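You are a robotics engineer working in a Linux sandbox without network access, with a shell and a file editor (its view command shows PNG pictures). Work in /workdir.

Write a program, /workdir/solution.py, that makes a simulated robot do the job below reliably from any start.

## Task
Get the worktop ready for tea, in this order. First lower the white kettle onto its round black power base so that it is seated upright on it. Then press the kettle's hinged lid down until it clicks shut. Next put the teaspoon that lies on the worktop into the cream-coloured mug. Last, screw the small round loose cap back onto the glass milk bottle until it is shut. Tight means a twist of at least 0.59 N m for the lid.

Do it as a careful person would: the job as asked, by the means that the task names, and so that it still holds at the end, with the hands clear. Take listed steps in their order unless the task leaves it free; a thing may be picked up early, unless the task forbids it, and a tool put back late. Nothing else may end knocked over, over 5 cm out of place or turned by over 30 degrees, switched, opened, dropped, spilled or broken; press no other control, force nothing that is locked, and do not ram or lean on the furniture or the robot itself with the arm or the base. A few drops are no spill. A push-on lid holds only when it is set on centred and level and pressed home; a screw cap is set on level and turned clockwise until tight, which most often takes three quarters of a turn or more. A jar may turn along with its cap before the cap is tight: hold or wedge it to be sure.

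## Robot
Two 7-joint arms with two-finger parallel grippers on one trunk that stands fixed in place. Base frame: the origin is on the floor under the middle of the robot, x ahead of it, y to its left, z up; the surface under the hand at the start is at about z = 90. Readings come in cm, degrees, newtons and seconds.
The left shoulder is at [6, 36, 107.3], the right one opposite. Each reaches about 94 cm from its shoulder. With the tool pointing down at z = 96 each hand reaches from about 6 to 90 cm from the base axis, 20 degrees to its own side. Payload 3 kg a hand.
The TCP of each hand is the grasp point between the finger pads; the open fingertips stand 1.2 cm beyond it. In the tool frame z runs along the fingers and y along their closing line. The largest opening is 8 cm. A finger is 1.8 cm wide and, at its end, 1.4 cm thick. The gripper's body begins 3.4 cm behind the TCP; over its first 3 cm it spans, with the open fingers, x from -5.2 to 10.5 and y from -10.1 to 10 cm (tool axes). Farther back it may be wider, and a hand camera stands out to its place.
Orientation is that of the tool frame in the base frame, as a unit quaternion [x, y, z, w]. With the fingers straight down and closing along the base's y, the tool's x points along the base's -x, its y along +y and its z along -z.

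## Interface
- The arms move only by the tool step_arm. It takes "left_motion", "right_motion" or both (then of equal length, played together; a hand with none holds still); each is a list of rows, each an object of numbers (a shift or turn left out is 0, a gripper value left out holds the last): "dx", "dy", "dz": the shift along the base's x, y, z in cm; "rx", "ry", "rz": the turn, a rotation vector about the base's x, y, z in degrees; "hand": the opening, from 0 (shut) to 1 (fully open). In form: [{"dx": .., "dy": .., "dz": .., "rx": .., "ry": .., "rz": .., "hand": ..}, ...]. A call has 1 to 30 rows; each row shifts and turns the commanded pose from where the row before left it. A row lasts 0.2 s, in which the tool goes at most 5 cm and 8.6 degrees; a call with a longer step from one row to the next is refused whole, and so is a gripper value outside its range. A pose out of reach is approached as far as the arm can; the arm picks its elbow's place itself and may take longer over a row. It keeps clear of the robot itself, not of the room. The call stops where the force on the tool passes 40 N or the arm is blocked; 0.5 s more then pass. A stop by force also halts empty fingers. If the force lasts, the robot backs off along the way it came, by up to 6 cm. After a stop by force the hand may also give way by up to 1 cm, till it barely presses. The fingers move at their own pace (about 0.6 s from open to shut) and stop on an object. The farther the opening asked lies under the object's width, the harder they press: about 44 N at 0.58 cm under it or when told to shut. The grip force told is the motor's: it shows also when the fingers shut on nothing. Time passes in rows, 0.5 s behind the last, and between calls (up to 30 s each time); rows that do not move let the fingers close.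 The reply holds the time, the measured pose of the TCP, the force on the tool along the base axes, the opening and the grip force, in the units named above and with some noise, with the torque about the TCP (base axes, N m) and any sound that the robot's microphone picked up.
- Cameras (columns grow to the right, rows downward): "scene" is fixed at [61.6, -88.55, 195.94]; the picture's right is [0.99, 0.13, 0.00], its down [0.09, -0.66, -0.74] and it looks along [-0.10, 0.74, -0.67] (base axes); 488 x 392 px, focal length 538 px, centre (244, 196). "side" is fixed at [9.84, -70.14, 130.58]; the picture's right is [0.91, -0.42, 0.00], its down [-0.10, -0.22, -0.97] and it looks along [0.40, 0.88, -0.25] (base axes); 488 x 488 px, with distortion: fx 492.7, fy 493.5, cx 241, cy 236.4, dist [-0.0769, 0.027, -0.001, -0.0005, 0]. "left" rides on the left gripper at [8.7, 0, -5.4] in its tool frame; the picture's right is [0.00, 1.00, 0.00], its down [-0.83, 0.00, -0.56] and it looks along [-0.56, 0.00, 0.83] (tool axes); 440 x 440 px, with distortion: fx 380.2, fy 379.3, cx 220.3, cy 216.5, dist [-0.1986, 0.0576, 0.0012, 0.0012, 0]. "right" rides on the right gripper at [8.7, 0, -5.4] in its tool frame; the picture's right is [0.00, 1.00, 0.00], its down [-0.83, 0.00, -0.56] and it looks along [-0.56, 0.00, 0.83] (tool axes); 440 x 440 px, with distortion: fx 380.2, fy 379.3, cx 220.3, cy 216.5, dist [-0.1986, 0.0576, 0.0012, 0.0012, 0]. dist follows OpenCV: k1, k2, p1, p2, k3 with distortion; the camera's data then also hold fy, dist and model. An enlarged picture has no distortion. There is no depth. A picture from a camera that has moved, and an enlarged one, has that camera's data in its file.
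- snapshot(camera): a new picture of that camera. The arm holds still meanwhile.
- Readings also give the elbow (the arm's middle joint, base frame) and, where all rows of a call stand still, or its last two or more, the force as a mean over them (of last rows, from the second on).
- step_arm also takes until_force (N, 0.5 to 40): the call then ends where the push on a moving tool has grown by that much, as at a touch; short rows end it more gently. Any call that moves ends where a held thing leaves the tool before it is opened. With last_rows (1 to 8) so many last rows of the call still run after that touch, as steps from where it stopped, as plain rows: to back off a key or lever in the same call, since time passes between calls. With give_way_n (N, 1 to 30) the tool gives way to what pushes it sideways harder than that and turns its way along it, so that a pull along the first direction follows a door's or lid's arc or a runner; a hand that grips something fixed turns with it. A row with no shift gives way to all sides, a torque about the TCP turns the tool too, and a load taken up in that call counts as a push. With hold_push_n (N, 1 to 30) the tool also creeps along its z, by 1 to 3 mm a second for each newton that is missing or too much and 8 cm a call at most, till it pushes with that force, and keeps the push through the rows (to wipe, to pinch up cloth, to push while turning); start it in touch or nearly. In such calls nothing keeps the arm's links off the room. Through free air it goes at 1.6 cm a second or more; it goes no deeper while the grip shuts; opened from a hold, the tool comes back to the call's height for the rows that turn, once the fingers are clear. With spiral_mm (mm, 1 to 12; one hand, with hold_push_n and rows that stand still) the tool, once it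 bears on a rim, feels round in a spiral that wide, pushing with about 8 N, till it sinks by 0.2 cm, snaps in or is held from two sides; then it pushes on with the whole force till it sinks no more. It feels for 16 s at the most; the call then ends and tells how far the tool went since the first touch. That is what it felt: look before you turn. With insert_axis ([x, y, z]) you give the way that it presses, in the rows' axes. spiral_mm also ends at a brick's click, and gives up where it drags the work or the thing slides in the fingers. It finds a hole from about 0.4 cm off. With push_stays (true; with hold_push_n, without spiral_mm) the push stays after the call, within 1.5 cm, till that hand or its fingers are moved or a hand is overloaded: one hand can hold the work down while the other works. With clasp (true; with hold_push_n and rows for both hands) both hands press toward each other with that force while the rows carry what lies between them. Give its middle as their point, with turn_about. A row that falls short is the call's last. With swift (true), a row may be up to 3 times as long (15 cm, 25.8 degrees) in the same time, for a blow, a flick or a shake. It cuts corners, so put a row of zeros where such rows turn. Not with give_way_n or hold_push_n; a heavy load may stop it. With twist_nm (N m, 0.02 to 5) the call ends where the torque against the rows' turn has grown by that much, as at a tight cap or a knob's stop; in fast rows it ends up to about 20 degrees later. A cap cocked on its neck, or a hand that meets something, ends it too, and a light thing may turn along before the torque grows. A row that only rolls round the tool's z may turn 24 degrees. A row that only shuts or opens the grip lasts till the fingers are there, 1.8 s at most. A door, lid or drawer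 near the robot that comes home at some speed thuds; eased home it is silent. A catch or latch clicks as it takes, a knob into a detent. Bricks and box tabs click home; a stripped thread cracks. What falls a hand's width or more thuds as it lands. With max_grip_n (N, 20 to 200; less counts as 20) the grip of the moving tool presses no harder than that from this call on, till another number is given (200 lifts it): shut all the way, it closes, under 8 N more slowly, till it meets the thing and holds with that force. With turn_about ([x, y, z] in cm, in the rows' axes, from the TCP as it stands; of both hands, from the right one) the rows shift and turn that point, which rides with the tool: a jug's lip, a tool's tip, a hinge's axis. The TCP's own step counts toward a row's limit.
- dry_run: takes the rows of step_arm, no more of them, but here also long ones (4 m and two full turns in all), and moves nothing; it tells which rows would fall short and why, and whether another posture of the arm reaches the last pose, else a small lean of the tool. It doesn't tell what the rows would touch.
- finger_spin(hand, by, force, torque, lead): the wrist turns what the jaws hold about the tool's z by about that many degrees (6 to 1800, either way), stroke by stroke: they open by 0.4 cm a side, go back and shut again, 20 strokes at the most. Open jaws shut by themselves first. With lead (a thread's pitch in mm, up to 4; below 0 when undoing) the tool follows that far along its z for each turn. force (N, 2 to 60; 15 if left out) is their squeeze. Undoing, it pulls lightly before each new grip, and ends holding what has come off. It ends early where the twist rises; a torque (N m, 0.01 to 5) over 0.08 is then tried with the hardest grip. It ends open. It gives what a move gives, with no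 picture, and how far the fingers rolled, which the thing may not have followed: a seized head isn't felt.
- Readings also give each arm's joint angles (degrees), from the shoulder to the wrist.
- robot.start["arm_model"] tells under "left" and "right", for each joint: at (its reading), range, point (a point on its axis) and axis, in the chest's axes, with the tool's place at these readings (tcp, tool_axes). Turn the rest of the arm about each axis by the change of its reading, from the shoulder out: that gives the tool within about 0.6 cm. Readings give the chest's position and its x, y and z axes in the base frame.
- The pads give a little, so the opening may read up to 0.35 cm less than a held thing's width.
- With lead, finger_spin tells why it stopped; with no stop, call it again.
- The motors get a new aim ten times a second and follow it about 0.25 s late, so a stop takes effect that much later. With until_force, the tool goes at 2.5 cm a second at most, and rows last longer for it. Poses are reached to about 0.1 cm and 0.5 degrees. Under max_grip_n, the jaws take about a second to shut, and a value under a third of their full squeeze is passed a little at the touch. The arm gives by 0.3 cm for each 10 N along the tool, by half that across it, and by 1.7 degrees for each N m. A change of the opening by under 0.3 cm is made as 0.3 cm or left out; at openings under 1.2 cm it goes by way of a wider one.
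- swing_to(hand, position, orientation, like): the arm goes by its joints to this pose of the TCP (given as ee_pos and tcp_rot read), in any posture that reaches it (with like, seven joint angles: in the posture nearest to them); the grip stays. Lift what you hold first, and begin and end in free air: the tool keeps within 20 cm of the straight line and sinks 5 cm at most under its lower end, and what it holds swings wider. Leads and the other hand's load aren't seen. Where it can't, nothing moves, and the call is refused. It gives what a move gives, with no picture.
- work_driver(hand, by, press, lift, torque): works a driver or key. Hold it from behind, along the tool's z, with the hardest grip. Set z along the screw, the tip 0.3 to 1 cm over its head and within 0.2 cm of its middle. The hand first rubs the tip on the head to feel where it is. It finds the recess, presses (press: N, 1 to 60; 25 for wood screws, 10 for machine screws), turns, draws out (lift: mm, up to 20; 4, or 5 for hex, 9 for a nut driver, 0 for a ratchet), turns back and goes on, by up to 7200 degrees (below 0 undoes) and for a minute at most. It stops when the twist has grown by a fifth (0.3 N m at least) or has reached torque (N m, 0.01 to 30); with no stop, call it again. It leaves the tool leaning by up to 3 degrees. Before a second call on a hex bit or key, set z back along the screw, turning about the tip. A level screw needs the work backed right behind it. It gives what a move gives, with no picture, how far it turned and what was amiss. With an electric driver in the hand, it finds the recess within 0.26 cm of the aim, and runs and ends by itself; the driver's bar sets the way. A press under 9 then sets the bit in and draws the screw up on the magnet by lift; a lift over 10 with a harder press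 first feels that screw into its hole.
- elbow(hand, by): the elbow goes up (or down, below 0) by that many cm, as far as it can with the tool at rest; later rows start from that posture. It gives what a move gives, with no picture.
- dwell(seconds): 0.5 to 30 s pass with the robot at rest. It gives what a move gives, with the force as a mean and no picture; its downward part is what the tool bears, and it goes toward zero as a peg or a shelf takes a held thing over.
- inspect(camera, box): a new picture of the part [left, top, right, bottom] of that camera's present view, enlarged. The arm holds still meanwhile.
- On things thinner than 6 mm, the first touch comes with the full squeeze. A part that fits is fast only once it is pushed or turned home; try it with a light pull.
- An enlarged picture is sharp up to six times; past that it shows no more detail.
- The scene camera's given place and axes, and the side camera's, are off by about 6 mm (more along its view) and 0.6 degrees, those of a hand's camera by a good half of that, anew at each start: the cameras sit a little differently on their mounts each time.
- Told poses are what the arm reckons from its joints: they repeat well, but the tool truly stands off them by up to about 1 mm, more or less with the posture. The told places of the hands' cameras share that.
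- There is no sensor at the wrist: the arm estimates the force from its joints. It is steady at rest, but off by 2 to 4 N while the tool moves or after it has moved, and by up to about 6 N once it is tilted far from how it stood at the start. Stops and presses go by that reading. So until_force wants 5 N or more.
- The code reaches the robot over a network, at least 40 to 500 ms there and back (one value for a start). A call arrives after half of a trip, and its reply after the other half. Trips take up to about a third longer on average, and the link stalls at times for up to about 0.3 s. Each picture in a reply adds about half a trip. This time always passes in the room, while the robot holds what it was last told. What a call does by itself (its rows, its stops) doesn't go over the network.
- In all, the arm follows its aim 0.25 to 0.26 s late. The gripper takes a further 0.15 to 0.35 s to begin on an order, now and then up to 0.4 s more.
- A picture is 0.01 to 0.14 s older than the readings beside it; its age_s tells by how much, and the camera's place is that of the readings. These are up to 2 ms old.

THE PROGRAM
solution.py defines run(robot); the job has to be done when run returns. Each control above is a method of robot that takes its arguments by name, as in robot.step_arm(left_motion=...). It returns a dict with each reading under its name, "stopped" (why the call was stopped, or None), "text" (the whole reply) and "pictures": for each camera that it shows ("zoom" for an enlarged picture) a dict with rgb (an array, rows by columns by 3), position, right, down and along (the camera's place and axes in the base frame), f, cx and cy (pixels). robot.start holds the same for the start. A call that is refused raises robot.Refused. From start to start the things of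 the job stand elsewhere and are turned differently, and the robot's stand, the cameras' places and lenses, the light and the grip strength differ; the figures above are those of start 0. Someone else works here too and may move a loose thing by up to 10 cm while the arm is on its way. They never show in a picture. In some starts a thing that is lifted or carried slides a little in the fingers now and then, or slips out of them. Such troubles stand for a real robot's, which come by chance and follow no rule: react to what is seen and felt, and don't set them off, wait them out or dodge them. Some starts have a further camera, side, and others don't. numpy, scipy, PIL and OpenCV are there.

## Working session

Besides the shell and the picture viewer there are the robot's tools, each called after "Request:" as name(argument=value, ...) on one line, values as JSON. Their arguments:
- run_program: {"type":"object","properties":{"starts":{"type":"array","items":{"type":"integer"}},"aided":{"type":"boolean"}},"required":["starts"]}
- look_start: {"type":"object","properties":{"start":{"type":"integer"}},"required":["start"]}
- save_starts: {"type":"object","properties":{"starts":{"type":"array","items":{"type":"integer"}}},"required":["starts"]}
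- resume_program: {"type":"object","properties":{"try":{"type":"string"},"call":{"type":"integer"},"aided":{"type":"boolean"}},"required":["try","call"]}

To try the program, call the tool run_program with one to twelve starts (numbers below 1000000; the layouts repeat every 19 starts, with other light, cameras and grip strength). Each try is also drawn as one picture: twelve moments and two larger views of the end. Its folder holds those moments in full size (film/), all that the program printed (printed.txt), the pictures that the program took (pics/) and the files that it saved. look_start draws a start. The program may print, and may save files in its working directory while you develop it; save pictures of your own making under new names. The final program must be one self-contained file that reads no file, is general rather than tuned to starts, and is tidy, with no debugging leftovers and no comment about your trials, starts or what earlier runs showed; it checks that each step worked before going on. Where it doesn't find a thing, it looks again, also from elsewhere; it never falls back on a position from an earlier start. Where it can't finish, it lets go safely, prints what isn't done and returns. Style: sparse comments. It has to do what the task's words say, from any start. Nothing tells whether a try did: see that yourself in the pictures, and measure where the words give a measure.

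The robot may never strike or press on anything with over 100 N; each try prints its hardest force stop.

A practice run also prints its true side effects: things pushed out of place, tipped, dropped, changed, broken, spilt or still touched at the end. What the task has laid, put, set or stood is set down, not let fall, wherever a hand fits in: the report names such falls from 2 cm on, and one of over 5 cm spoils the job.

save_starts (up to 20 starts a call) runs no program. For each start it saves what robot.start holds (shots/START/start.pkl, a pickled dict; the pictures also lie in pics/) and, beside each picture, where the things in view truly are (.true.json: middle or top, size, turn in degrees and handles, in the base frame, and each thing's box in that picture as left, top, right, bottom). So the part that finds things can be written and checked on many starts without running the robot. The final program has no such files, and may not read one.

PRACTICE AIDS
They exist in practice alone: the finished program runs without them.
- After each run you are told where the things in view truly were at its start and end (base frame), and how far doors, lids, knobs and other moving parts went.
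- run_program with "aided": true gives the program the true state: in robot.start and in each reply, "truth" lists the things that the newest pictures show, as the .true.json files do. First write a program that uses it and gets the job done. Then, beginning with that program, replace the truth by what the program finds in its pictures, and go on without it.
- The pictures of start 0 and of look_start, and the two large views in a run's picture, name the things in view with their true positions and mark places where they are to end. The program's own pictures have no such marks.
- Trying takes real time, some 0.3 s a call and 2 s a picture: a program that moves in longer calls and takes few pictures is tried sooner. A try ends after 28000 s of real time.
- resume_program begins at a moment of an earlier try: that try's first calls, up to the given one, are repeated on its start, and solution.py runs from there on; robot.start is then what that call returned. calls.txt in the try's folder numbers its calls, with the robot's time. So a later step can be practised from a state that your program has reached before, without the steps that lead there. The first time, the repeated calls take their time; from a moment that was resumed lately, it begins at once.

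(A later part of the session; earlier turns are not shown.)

```bash
cd /workdir; ls; wc -l src/*.py tools/*.py; cat tools/build.sh
```

```text
exp
old
pics
runs
shots
solution.py
src
start0
tools
viz
   161 src/a_head.py
   260 src/b_arm.py
    91 src/c_rig.py
   131 src/d_picture.py
   150 src/e_things.py
   133 src/f_find.py
   120 src/g_kitchen.py
   171 src/h_carry.py
   322 src/i_job.py
    45 tools/cam.py
     3 tools/core.py
     3 tools/core1.py
    14 tools/data.py
    10 tools/dbg.py
   190 tools/devtail.py
    45 tools/evf.py
    16 tools/fake.py
    53 tools/fing.py
    14 tools/grid.py
    15 tools/mont.py
    12 tools/room.py
    31 tools/rv.py
    47 tools/scan1.py
    30 tools/scan2.py
     9 tools/summ.py
    54 tools/vz.py
  2130 total
#!/bin/bash
# build.sh final | dev | truth
cd /workdir; cat src/*.py > solution.py
if [ "$1" != final ]; then cat tools/devtail.py >> solution.py; echo "OVERRIDE = $([ "$1" = truth ] && echo True || echo False)" >> solution.py; fi
[ -n "$2" ] && cat $2 >> solution.py
python3 -c "import ast;ast.parse(open('solution.py').read())" && wc -l solution.py
```

```bash
cd /workdir; cat src/a_head.py src/b_arm.py
```

```text
"""Tea things: seat the kettle, shut its lid, put the teaspoon in the mug, cap the milk bottle.

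Lengths are in cm, angles in degrees, forces in N. Poses are 4 x 4 matrices in the robot's base
frame, and most helpers take whole batches of them.
"""
import itertools
from collections import namedtuple
from contextlib import contextmanager, suppress

import cv2
import numpy as np
from numpy.linalg import inv
from scipy import ndimage
from scipy.spatial import KDTree
from scipy.spatial.transform import Rotation

TOP = 90.0
AHEAD, LEFT, UP = np.eye(3)
HANDS = ("left", "right")
RNG = np.random.default_rng(1)


class Trouble(Exception):
    """A step did not go as planned."""


# ---------------------------------------------------------------- geometry

def norm(v):
    return np.sqrt(np.einsum("...i,...i", v, v))


def unit(v):
    v = np.asarray(v, float)
    return v / np.maximum(norm(v), 1e-9)[..., None]


def xyz(x, y, z):
    return np.stack(np.broadcast_arrays(x, y, z), -1).astype(float)


def heading(angle):
    return xyz(np.cos(np.radians(angle)), np.sin(np.radians(angle)), 0)


def bearing(v):
    return np.degrees(np.arctan2(v[..., 1], v[..., 0]))


def wrap(angle):
    return (angle + 180.0) % 360.0 - 180.0


def level(v, z=0.0):
    return xyz(v[..., 0], v[..., 1], z)


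def spin(vector):
    """Rotation matrix of a rotation vector."""
    angle = np.radians(norm(vector))[..., None, None]
    cross = np.cross(np.eye(3), unit(vector)[..., None, :])
    return np.eye(3) + np.sin(angle) * cross + (1 - np.cos(angle)) * (cross @ cross)


def turn(axis, angle):
    return spin(np.asarray(angle, float)[..., None] * axis)


def turn_between(a, b):
    """Rotation vector that takes the orientation of pose a to that of pose b."""
    m = b[..., :3, :3] @ np.swapaxes(a[..., :3, :3], -1, -2)
    sine = xyz(m[..., 2, 1] - m[..., 1, 2], m[..., 0, 2] - m[..., 2, 0], m[..., 1, 0] - m[..., 0, 1])
    return unit(sine) * np.degrees(np.arctan2(norm(sine), np.einsum("...ii", m) - 1))[..., None]


def frame(position=(0, 0, 0), axes=np.eye(3)):
    T = np.zeros(np.broadcast_shapes(np.shape(position)[:-1], axes.shape[:-2]) + (4, 4))
    T[..., :3, :3], T[..., :3, 3], T[..., 3, 3] = axes, position, 1
    return T


def upright(position, yaw=0.0):
    return frame(position, turn(UP, yaw))


def place(T):
    return T[..., :3, 3]


def yaw_of(T):
    return bearing(T[..., :3, 0])


def apply(T, points):
    """Points (..., n, 3) or one point, taken out of the frames T."""
    points = np.asarray(points, float)
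    moved = points @ np.swapaxes(T[..., :3, :3], -1, -2)
    return moved + (place(T) if points.ndim == 1 else place(T)[..., None, :])


def shifted(T, by):
    return frame(place(T) + by, T[..., :3, :3])


def lifted(T, height):
    return shifted(T, xyz(0, 0, height))


def backed(T, distance):
    return shifted(T, -np.asarray(distance)[..., None] * T[..., :3, 2])


def tool_pose(position, azimuth, lean=0.0, roll=0.0):
    """Fingers lean from straight down toward the azimuth; at roll 0 the camera is on the underside."""
    return frame(position, turn(UP, azimuth) @ turn(LEFT, 180 - np.asarray(lean)) @ turn(UP, roll))


def blend(a, b, count):
    """Poses (..., count, 4, 4) on the straight way from a, which is left out, to b."""
    part = np.arange(1, count + 1)[:, None] / count
    return frame(place(a)[..., None, :] + part * (place(b) - place(a))[..., None, :],
                 spin(part * turn_between(a, b)[..., None, :]) @ a[..., None, :3, :3])


def chain(first, *legs):
    """A path from the first pose through legs (pose, count of steps)."""
    parts = [first[..., None, :, :]]
    for goal, count in legs:
        parts.append(blend(parts[-1][..., -1, :, :], goal, count))
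    batch = np.broadcast_shapes(*(part.shape[:-3] for part in parts))
    return np.concatenate([np.broadcast_to(part, batch + part.shape[-3:]) for part in parts], -3)


def resample(path, step, angle, ease=0):
    """Poses along a path, at most step and angle apart, with some slower ones at either end."""
    shifts, turns = np.diff(place(path), axis=0), turn_between(path[:-1], path[1:])
    marks = np.r_[0, np.cumsum(np.maximum(norm(shifts) / step, norm(turns) / angle) + 1e-6)]
    rows = np.arange(int(np.ceil(marks[-1])) + ease)
    speed = np.minimum(np.minimum(rows + 1, len(rows) - rows), ease + 1)
    at = np.interp(np.cumsum(speed) / speed.sum() * marks[-1], marks, np.arange(len(marks)))
    leg = np.minimum(at.astype(int), len(shifts) - 1)
    part = (at - leg)[:, None]
    return frame(place(path)[leg] + part * shifts[leg], spin(part * turns[leg]) @ path[leg, :3, :3])


def spacing(a, b):
    """Distances between all points of a and all points of b."""
    square = (a * a).sum(-1)[..., None] + (b * b).sum(-1)[..., None, :] - 2 * a @ np.swapaxes(b, -1, -2)
    return np.sqrt(np.maximum(square, 0))


def polyline(corners, step):
    """Evenly spread points along a line through the corners; further columns are interpolated too."""
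    corners = np.array(corners, float)
    marks = np.r_[0, np.cumsum(norm(np.diff(corners[:, :3], axis=0)))]
    at = np.linspace(0, marks[-1], int(marks[-1] / step) + 2)
    return np.stack([np.interp(at, marks, column) for column in corners.T], -1)


def draw(low, high, count):
    return RNG.uniform(low, high, count)


# ---------------------------------------------------------------- the arms

# Balls (joint, x, y, z, radius) that cover the right arm at zero readings, from its shoulder.
LINK_BALLS = np.array([
    (1, 0, -7.5, 0, 6.0), (1, 0, -2, -6, 6.5), (1, 0, 0, -14, 6.5), (1, 0, 0, -24, 8.0),
    (2, 0, 7.5, 0, 6.0), (2, 0, 3, 6, 6.5), (2, 0, 0, 13, 6.2), (2, 0, 0, 19, 6.2),
    (3, 1, 1, 25, 6.2), (3, 5, 3.5, 29, 6.0), (3, 8.2, 6, 31.6, 5.8),
    (4, 8.2, -6, 31.6, 5.8), (4, 8.2, 0, 31.6, 5.8), (4, 4, -3.5, 35, 6.0), (4, 0.3, -0.5, 40, 6.2),
    (5, 0, 0.5, 47, 6.2), (5, 0, 5, 52, 4.8), (5, 0, 7.7, 57, 3.8), (5, 0, 8.7, 62.5, 4.0),
    (5, 0, 8.2, 70, 5.2), (5, 0, 3, 70, 5.5),
    (6, 0, -1, 70, 5.2), (6, -8.8, 0, 66, 5.0), (6, -7.5, 0, 71, 5.4), (7, -8.8, 0, 77, 4.8)], float)
# Balls (x, y, z, radius) in the tool frame: hand body, wrist buttons, camera and its mount.
HAND_BALLS = np.array(
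    [(0, y, -5.6, 2.2) for y in np.linspace(-8.2, 8.2, 7)]
    + [(0, y, -8.0, 3.0) for y in np.linspace(-7.6, 7.6, 5)]
    + [(0, 6.2, -12.2, 3.0), (0, -6.2, -12.2, 3.0), (9.0, 0, -5.8, 2.0), (6.0, 0, -7.8, 1.4)]
    + [(-4.0, y, z, 1.5) for y in (-1.0, 1.0) for z in (-5.6, -7.6)], float)
LINKS, BODY = len(LINK_BALLS), len(LINK_BALLS) + len(HAND_BALLS)
REST = np.array([0.0, -32.0, 0.0, 105.0, 0.0, 100.0, 0.0])


def finger_balls(opening):
    return np.array([(0, s * (opening / 2 + y), z, r) for s in (-1, 1)
                     for y, z, r in ((0.7, 0.3, 1.0), (1.2, -2.0, 1.4))], float)


class Arm:
    """Kinematics of one arm, for many postures at once."""

    def __init__(self, model, chest, mirrored):
        self.low, self.high = np.array(model["range"], float).T
        self.axes = unit(model["axis"])
        self.points = np.array(model["point"], float) + chest
        self.shoulder = self.points[0].copy()
        tcp = frame(np.array(model["tcp"]) + chest, Rotation.from_matrix(np.array(model["tool_axes"]).T).as_matrix())
        links = self.links(-np.array(model["at"], float)[None])[0]
        self.axes = np.einsum("jab,jb->ja", links[:, :3, :3], self.axes)
        self.points = np.array([apply(T, p) for T, p in zip(links, self.points)])
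        self.tcp = links[6] @ tcp
        self.ball_link = LINK_BALLS[:, 0].astype(int) - 1
        self.ball_place = LINK_BALLS[:, 1:4] * [1, -1 if mirrored else 1, 1] + self.shoulder
        stock = RNG.uniform(np.maximum(self.low + 8, -150), np.minimum(self.high - 8, 195), (100000, 7))
        poses = np.concatenate([self.pose(part) for part in np.split(stock, 20)])
        useful = (np.abs(place(poses)[:, 2] - TOP - 25) < 35) & (place(poses)[:, 0] > -10) & (poses[:, 2, 2] < 0.4)
        self.stock, self.index = stock[useful], KDTree(np.c_[place(poses), 20 * poses[:, :3, 2]][useful])

    def links(self, q):
        K = np.cross(np.eye(3), self.axes[:, None, :])
        twist = frame(-(K @ self.points[..., None])[..., 0], K)
        twist[:, 3, 3] = 0
        a = np.radians(q)[..., None, None]
        T = np.eye(4) + np.sin(a) * twist + (1 - np.cos(a)) * (twist @ twist)
        for j in range(1, 7):
            T[:, j] = T[:, j - 1] @ T[:, j]
        return T

    def pose(self, q):
        return self.links(np.reshape(q, (-1, 7)))[:, 6].reshape(np.shape(q)[:-1] + (4, 4)) @ self.tcp

    def solve(self, goals, q, rounds=30, damping=0.05):
        """Damped least squares from the postures q; gives the postures and which of them arrived."""
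        q, busy = np.array(q, float), np.arange(len(q))
        for _ in range(rounds):
            links = self.links(q[busy])
            tool = links[:, 6] @ self.tcp
            miss = np.c_[(place(goals[busy]) - place(tool)) / 30, np.radians(turn_between(tool, goals[busy]))]
            far = norm(miss) > 1.5e-3
            busy, links, tool, miss = busy[far], links[far], tool[far], miss[far]
            if not len(busy):
                break
            axes = (links[..., :3, :3] @ self.axes[..., None])[..., 0]
            points = (links[..., :3, :3] @ self.points[..., None])[..., 0] + place(links)
            Jt = np.concatenate([np.cross(axes, place(tool)[:, None] - points) / 30, axes], -1)
            miss *= np.minimum(1, 0.6 / norm(miss))[:, None]
            step = Jt @ np.linalg.solve(Jt.transpose(0, 2, 1) @ Jt + damping ** 2 * np.eye(6), miss[..., None])
            q[busy] = np.clip(q[busy] + np.degrees(step[..., 0]), self.low, self.high)
        return q, ~np.isin(np.arange(len(q)), busy)

    def seeds(self, goals):
        """For each goal, one of the stored postures that bring the tool near it."""
        near = self.index.query(np.c_[place(goals), 20 * goals[:, :3, 2]], 12)[1]
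        q = self.stock[near[np.arange(len(goals)), RNG.integers(0, 12, len(goals))]]
        poses, middle = self.pose(q), (self.low[6] + self.high[6]) / 2
        roll = bearing((inv(poses) @ goals)[:, :3, 0]) * np.sign(self.axes[6] @ self.tcp[:3, 2])
        q[:, 6] = np.clip(middle + wrap(q[:, 6] + roll - middle), self.low[6], self.high[6])
        return q

    def slack(self, q):
        return np.minimum(q - self.low, self.high - q).min(-1)

    def balls(self, q, riding):
        """Centres (posture, ball, xyz) and radii of the links' balls, then of those riding on the tool."""
        links = self.links(q)
        own = links[:, self.ball_link]
        centres = (own[..., :3, :3] @ self.ball_place[..., None])[..., 0] + place(own)
        return (np.concatenate([centres, apply(links[:, 6] @ self.tcp, riding[:, :3])], 1),
                np.r_[LINK_BALLS[:, 4], riding[:, 3]])


# ---------------------------------------------------------------- obstacles and path planning

class Solid:
    """Boxes (three ranges), upright cylinders (x, y, radius, low, high) and balls (x, y, z, radius)."""

    def __init__(self, boxes=(), cylinders=(), balls=()):
        self.boxes = np.array(boxes, float).reshape(-1, 3, 2)
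        self.cylinders = np.array(cylinders, float).reshape(-1, 5)
        self.balls = np.array(balls, float).reshape(-1, 4)
        hoops = [np.c_[[x, y, z] + (r - 1) * heading(np.arange(0, 360, 25)), np.ones(15)]
                 for x, y, r, low, high in self.cylinders for z in np.arange(low + 1, high, 3.0)]
        self.shell = np.vstack(hoops + [self.balls])
        corners = np.vstack([self.boxes[..., 0], self.boxes[..., 1], self.shell[:, :3] - self.shell[:, 3:] - 3,
                             self.shell[:, :3] + self.shell[:, 3:] + 3])
        self.bounds = corners.min(0) - 12, corners.max(0) + 12

    def distance(self, points):
        """Distance of points from the surface, negative inside; only near ones are told exactly."""
        result = np.full(points.shape[:-1], 20.0)
        near = ((points > self.bounds[0]) & (points < self.bounds[1])).all(-1)
        points, best = points[near], result[near]
        for box in self.boxes:
            out = np.abs(points - box.mean(1)) - (box[:, 1] - box[:, 0]) / 2
            best = np.minimum(best, norm(np.maximum(out, 0)) + np.minimum(out.max(-1, initial=-99), 0))
        for x, y, radius, low, high in self.cylinders:
            side = np.hypot(points[:, 0] - x, points[:, 1] - y) - radius
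            end = np.abs(points[:, 2] - (low + high) / 2) - (high - low) / 2
            best = np.minimum(best, np.hypot(side.clip(0), end.clip(0)) + np.minimum(np.maximum(side, end), 0))
        if len(self.balls):
            best = np.minimum(best, (spacing(points, self.balls[:, :3]) - self.balls[:, 3]).min(-1))
        result[near] = best
        return result


def distance_to(placed, points):
    """Distance of points from the nearest of some solids, each given as (pose, solid)."""
    return np.min([solid.distance(apply(inv(pose), points)) for pose, solid in placed], 0)


Plan = namedtuple("Plan", "index posture score")
Task = namedtuple("Task", "solid poses")


class Space:
    """The room that one arm, its hand and a small load have among the obstacles and over the worktop."""

    def __init__(self, arm, posture, obstacles, worktop, opening, load=()):
        self.arm, self.posture, self.obstacles, self.worktop = arm, posture, obstacles, worktop
        self.riding = np.vstack([HAND_BALLS, finger_balls(opening), np.reshape(load, (-1, 4))])

    def gaps(self, centres, radii, body, task):
        """Least gap of balls; at a task only the first so many keep off the worktop and its thing.

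        Gaps to these two count for more, as their places are known best."""
        least = (distance_to(self.obstacles, centres) - radii).min(-1)
        if task is not None:
            centres, radii = centres[..., :body, :], radii[:body]
            least = np.minimum(least, 2.5 * (task.solid.distance(apply(inv(task.poses), centres)) - radii).min(-1) + 0.5)
        return np.minimum(least, 1.5 * (distance_to([self.worktop], centres) - radii).min(-1))

    def clearance(self, q, task=None):
        """Least gap for each posture; the arm's links count with an extra margin."""
        centres, radii = self.arm.balls(q.reshape(-1, 7), self.riding)
        padded = radii + (np.arange(len(radii)) < LINKS)
        least = self.gaps(centres[:, 4:].reshape(q.shape[:-1] + (-1, 3)), padded[4:], BODY - 4, task)
        for near, far, margin in ((slice(0, 8), slice(19, None), 1.5), (slice(8, 19), slice(LINKS, None), -1.0)):
            own = spacing(centres[:, near], centres[:, far]) - radii[near, None] - radii[far]
            least = np.minimum(least, own.min((1, 2)).reshape(least.shape) - margin)
        return least

    def passable(self, paths, task, need=0.4):
        """The numbers of the paths along which the hand alone has room."""
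        index = np.flatnonzero(norm(place(paths) - self.arm.shoulder).max(1) < 100)
        for step in RNG.permutation(paths.shape[1]):
            here = task and Task(task.solid, np.broadcast_to(task.poses, paths.shape)[index, step])
            centres = apply(paths[index, step], self.riding[:, :3])
            index = index[self.gaps(centres, self.riding[:, 3], len(HAND_BALLS), here) > need]
        return index

    def sift(self, paths, task=None, merit=0.0, tries=600, need=0.4, thrift=0.004):
        """Ranks the tool paths (path, step) that the arm can follow, each with a posture to start in.

        A task gives the solid that is handled and its pose at every step. Thrift favours postures near the present one."""
        index = self.passable(paths, task, need)
        if not len(index):
            return []
        index = np.resize(RNG.permutation(index), tries)
        q = self.arm.seeds(paths[index, 0])
        q[::4] = self.posture + RNG.normal(0, 12, q[::4].shape)
        q, fine = self.arm.solve(paths[index, 0], q)
        index, track, stride = index[fine], q[fine, None], np.zeros(fine.sum())
        for step in range(1, paths.shape[1]):
            q, fine = self.arm.solve(paths[index, step], track[:, -1], rounds=7, damping=0.02)
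            stride = np.maximum(stride, np.abs(q - track[:, -1]).max(1, initial=0))
            fine &= stride < 28
            index, track, stride = index[fine], np.concatenate([track, q[:, None]], 1)[fine], stride[fine]
        if not len(index):
            return []
        gap = self.clearance(track, task and Task(task.solid, np.broadcast_to(task.poses, paths.shape)[index]))
        slack = self.arm.slack(track).min(1)
        score = (np.minimum(gap.min(1), 3) + 0.3 * np.minimum(gap, 4).mean(1) + 0.12 * np.minimum(slack, 18)
                 - 0.05 * stride + np.broadcast_to(merit, len(paths))[index]
                 - thrift * norm(track[:, 0] - self.posture) - 0.003 * norm(track[:, 0, :5] - REST[:5]))
        return [Plan(index[i], track[i, 0], score[i]) for i in np.argsort(-score) if gap[i].min() > need and slack[i] > 4]

    def route(self, goal, margin=2.5, rounds=700):
        """Postures that lead to the goal by straight joint moves (bidirectional RRT), or None."""
        start = self.posture
        ends = self.clearance(np.array([start, goal])) - 0.15

        def free(a, b):
            q = np.linspace(a, b, int(np.abs(b - a).max() / 2.0) + 2)
            need = np.minimum(ends[0] + 0.08 * norm(q - start), ends[1] + 0.08 * norm(q - goal))
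            return (self.clearance(q) >= np.minimum(need, margin)).all()

        def grow(tree, target):
            nodes, parents = tree
            i = int(np.argmin(norm(np.array(nodes) - target)))
            way = target - nodes[i]
            new = nodes[i] + way * min(1.0, RNG.uniform(15, 70) / max(norm(way), 1e-6))
            if not free(nodes[i], new):
                return None
            nodes.append(new)
            parents.append(i)
            return new

        def branch(tree):
            i, out = len(tree[0]) - 1, []
            while i >= 0:
                out.append(tree[0][i])
                i = tree[1][i]
            return out

        if free(start, goal):
            return [start, goal]
        trees = [([start], [-1]), ([goal], [-1])]
        for k in range(rounds):
            target = start + RNG.uniform() * (goal - start) + RNG.normal(0, 30 + 0.1 * k, 7)
            reached = new = grow(trees[k % 2], np.clip(target, self.arm.low + 4, self.arm.high - 4))
            while reached is not None:
                reached = grow(trees[1 - k % 2], new)
                if reached is not None and norm(reached - new) < 1e-6:
                    return self.shorten(branch(trees[0])[::-1] + branch(trees[1])[1:], free)
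        return None

    @staticmethod
    def shorten(path, free):
        for _ in range(30):
            if len(path) < 3:
                break
            i, j = np.sort(RNG.choice(len(path) - 1, 2, replace=False))
            a, b = (path[k] + RNG.uniform() * (path[k + 1] - path[k]) for k in (i, j))
            if free(a, b):
                path = path[:i + 1] + [a, b] + path[j + 1:]
        out, i = [path[0]], 0
        while i < len(path) - 1:
            i = next(j for j in range(len(path) - 1, i, -1) if j == i + 1 or free(path[i], path[j]))
            out.append(path[i])
        return out
```

```bash
cd /workdir; cat src/c_rig.py src/d_picture.py
```

```text
# ---------------------------------------------------------------- the robot

def partner(hand):
    return HANDS[1 - HANDS.index(hand)]


class Rig:
    """The robot's controls, in poses and postures."""

    def __init__(self, robot):
        self.robot, self.read, self.sounds = robot, dict(robot.start), []
        self.arms, self.mounts = {}, {}
        for hand in HANDS:
            data = self.read["pictures"][hand]
            self.arms[hand] = Arm(self.read["arm_model"][hand], np.array(self.read["chest position"]), hand == "left")
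            self.mounts[hand] = true_mount(data, inv(self.pose(hand)) @ camera_pose(data), self.opening(hand))

    def call(self, name, **arguments):
        try:
            reply = getattr(self.robot, name)(**arguments)
        except self.robot.Refused as refusal:
            raise Trouble(f"{name} was refused: {refusal}") from refusal
        self.read.update(reply)
        self.sounds.append(str(reply.get("heard", "")))
        return reply

    def pose(self, hand):
        return frame(self.read[hand + "_ee_pos"], Rotation.from_quat(self.read[hand + "_tcp_rot"]).as_matrix())

    def joints(self, hand):
        return np.array(self.read[hand + "_joint angles"], float)

    def opening(self, hand):
        return self.read[hand + "_gripper_width"]

    def snapshot(self, hand):
        self.call("dwell", seconds=0.5)
        tool = self.pose(hand)
        picture = Picture(self.call("snapshot", camera=hand)["pictures"][hand], tool @ self.mounts[hand])
        for side in (-1, 1):
            picture.blank(apply(tool, (FINGER_HULL + [0, self.opening(hand) / 2, 0]) * [1, side, 1]))
        return picture

    def rows(self, hand, rows, **options):
        return self.call("step_arm", **{hand + "_motion": rows}, **options)

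    def grip(self, hand, opening, limit=200):
        self.rows(hand, [{"hand": float(np.clip(opening / 8, 0, 1))}, {}, {}], max_grip_n=limit)
        return self.opening(hand)

    def glide(self, hand, path, step=3.0, angle=7.0, ease=0, **options):
        """Takes the tool along a path of poses; tells why it was stopped, if it was."""
        def rows_for(poses, slow):
            return np.concatenate([poses[:1], resample(poses, step, angle, slow)])

        path = rows_for(np.concatenate([self.pose(hand)[None], path.reshape(-1, 4, 4)]), 0)
        marks = np.linspace(0, len(path) - 1, -(-len(path) // (28 - ease)) + 1).astype(int)
        for a, b in itertools.pairwise(marks):
            poses = rows_for(path[a:b + 1], ease)
            changes = np.c_[np.diff(place(poses), axis=0), turn_between(poses[:-1], poses[1:])].round(4)
            rows = [dict(zip(("dx", "dy", "dz", "rx", "ry", "rz"), row)) for row in changes.tolist()]
            stopped = self.rows(hand, rows, **options)["stopped"]
            if stopped:
                return stopped
        return None

    def move(self, hand, path, *pace, **options):
        stopped = self.glide(hand, path, *pace, **options)
        if stopped or norm(place(self.pose(hand)) - place(path.reshape(-1, 4, 4)[-1])) > 1.5:
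            raise Trouble(f"the {hand} hand did not get where it should: {stopped}")

    def travel(self, hand, route):
        """Follows a route of postures in swings that each keep near their straight line."""
        arm = self.arms[hand]

        def straight(tips):
            return (norm(tips - np.linspace(tips[0], tips[-1], len(tips))).max() < 9
                    and tips[:, 2].min() > tips[[0, -1], 2].min() - 3)

        for a, b in itertools.pairwise(route):
            for count in itertools.count(int(np.abs(b - a).max() // 100) + 1):
                q = np.linspace(a, b, 8 * count + 1)
                if all(straight(place(arm.pose(q[8 * k:8 * k + 9]))) for k in range(count)):
                    break
            for stop, goal in zip(q[8::8], arm.pose(q[8::8])):
                reply = self.call("swing_to", hand=hand, position=place(goal).tolist(), like=stop.tolist(),
                                  orientation=Rotation.from_matrix(goal[:3, :3]).as_quat().tolist())
                if reply["stopped"] or np.abs(self.joints(hand) - stop).max() > 15:
                    raise Trouble(f"the {hand} arm left its way: {reply['stopped']}")


# ---------------------------------------------------------------- pictures

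# Edges of a finger pad, as pairs of ends in the tool frame, with y counted from the pad's face.
PAD_EDGES = np.array([
    ((0.90, -0.045, 1.00), (0.90, 0.945, 1.02)), ((0.89, 1.003, 0.90), (0.89, 1.007, -0.51)),
    ((0.82, 0.909, -0.51), (-0.85, 0.901, -0.51)), ((-0.86, 0.888, -0.52), (-0.85, 0.092, -0.50)),
    ((-0.87, 0.060, -0.50), (-0.87, 0.048, 0.12)), ((-0.49, -0.111, 0.48), (0.01, -0.293, 0.54))])
FINGER_HULL = np.array([(x, y, z) for x in (-1.1, 1.1)
                        for y, z in ((-0.4, 1.2), (1.7, 1.2), (-0.4, -0.6), (1.3, -3), (3.2, -3))])


def sample(image, pixels):
    """Bilinear values of an image at pixels (..., 2)."""
    flat = pixels.reshape(-1, 2).astype(np.float32)
    padded = np.resize(flat, (len(flat) // 512 + 1, 512, 2))
    values = cv2.remap(image, padded, None, cv2.INTER_LINEAR, borderMode=cv2.BORDER_REPLICATE)
    return values.reshape((-1,) + image.shape[2:])[:len(flat)].reshape(pixels.shape[:-1] + image.shape[2:])


def blur(image, sigma):
    return cv2.GaussianBlur(image, (0, 0), sigma)


def tensor(tones, sigma):
    """Squared gradients (xx, xy, yy) of an image without its soft shading, summed over the colours."""
    smooth = blur(tones[..., :3], sigma) - blur(tones[..., :3], 3 * sigma)
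    gx, gy = (cv2.Scharr(smooth, cv2.CV_32F, *order, scale=sigma / 32) for order in ((1, 0), (0, 1)))
    return np.stack([(gx * gx).sum(-1), (gx * gy).sum(-1), (gy * gy).sum(-1)], -1)


def lattice(*steps, count=2):
    """Offsets on a regular grid; a step of zero leaves that axis out."""
    return np.array(list(itertools.product(*(np.arange(-count, count + 1) * s if s else [0.0] for s in steps))))


class Picture:
    """A picture with its camera's pose; its tones are log brightness, redness, blueness and roughness."""

    def __init__(self, data, pose):
        self.pose, self.eye = pose, place(pose)
        self.focal = np.array([data["f"], data.get("fy", data["f"])])
        self.centre = np.array([data["cx"], data["cy"]])
        self.lens = data.get("dist", [0.0] * 5)
        red, green, blue = np.log(np.moveaxis(data["rgb"], -1, 0).astype(np.float32) + 12)
        tones = np.stack([(red + 2 * green + blue) / 4, red - green, blue - (red + green) / 2], -1)
        energy = tensor(tones, 1.0)[..., ::2].sum(-1)
        self.tones = np.dstack([tones, blur(energy / (energy + 0.016 ** 2), 1.0)])
        self.usable = np.pad(np.ones(np.array(red.shape) - 6, np.float32), 3)
        self.tensors = {}

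    def pixels(self, points):
        local = (points - self.eye) @ self.pose[:3, :3]
        depth = np.maximum(local[..., 2], 0.01)
        x, y = local[..., 0] / depth, local[..., 1] / depth
        k1, k2, p1, p2, k3 = self.lens
        r2 = np.minimum(x * x + y * y, 1.5)
        gain = 1 + r2 * (k1 + r2 * (k2 + r2 * k3))
        bent = np.stack([x * gain + 2 * p1 * x * y + p2 * (r2 + 2 * x * x),
                         y * gain + 2 * p2 * x * y + p1 * (r2 + 2 * y * y)], -1)
        return np.clip(bent * self.focal + self.centre, -999, 1999)

    def scale(self, point):
        """Pixels to a centimetre at a point."""
        return self.focal[0] / norm(point - self.eye)

    def blank(self, corners):
        cv2.fillConvexPoly(self.usable, cv2.convexHull(self.pixels(corners).astype(np.int32)), 0)

    def colours(self, points):
        """Tones at points, and which of the points are in view."""
        pixels = self.pixels(points)
        return sample(self.tones, pixels), sample(self.usable, pixels)

    def edges(self, points, tangents, width):
        """Squared gradient across and along curves at their points, and which points are in view."""
        sigma = min((0.9, 1.4, 2.2, 3.5, 5.5), key=lambda s: abs(s - width))
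        if sigma not in self.tensors:
            self.tensors[sigma] = tensor(self.tones, sigma)
        pixels = self.pixels(points)
        u, v = np.moveaxis(unit(self.pixels(points + 0.05 * tangents) - pixels), -1, 0)
        xx, xy, yy = np.moveaxis(sample(self.tensors[sigma], pixels), -1, 0)
        along = np.maximum(xx * u * u + 2 * xy * u * v + yy * v * v, 0)
        return np.maximum(xx + yy - along, 0), along, sample(self.usable, pixels)

    def strength(self, poses, points, tangents, width):
        """How strong the edges are under curves set at each of the poses; made to be climbed."""
        across, _, seen = self.edges(apply(poses, points), tangents @ np.swapaxes(poses[..., :3, :3], -1, -2), width)
        return (np.log1p(across / 0.012 ** 2) * seen).sum(-1), seen.sum(-1)


def camera_pose(data):
    axes = np.array([data["right"], data["down"], data["along"]]).T
    return frame(data["position"], Rotation.from_matrix(axes).as_matrix())


def true_mount(data, mount, opening):
    """Where a hand's camera really sits on the tool, from the finger pads in its picture."""
    ends = PAD_EDGES + [0, opening / 2, 0]
    ends = np.concatenate([ends, ends * [1, -1, 1]])
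    lines = [polyline(pair, 0.12)[1:-1] for pair in ends]
    points = np.vstack(lines)
    tangents = np.vstack([np.tile(unit(b - a), (len(line), 1)) for (a, b), line in zip(ends, lines)])
    for step, count in ((0.13, 6), (0.06, 2), (0.03, 2), (0.012, 2)):
        offsets = lattice(step, step, 1.7 * step, 5 * step * (count == 2), count=count)
        trials = mount @ upright(offsets[:, :3], offsets[:, 3])
        total, seen = Picture(data, mount).strength(mount @ inv(trials), points, tangents, 25 * step + 0.6)
        mount = trials[np.argmax(total / (seen + 10))]
    return mount


class Chart:
    """Level sections through the room as the pictures show them, on a grid in a given frame."""

    def __init__(self, pictures, pose, x_range, y_range, density):
        self.pictures, self.pose, self.density = pictures, pose, density
        self.x, self.y = np.meshgrid(np.arange(*x_range, 1 / density), np.arange(*y_range, 1 / density))
        self.sections = {}

    def section(self, height):
        """Edge directions (cosine and sine of twice the normal's angle) summed over the pictures, and their count."""
        if height not in self.sections:
            points, total = apply(self.pose, xyz(self.x, self.y, height)), 0
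            for picture in self.pictures:
                tones, seen = picture.colours(points)
                xx, xy, yy = np.moveaxis(tensor(tones, 1.0), -1, 0)
                energy = xx + yy + 0.015 ** 2
                total = total + np.array([xx - yy, 2 * xy, energy]) / energy * cv2.erode(seen, np.ones((5, 5)))
            self.sections[height] = total
        return self.sections[height]
```

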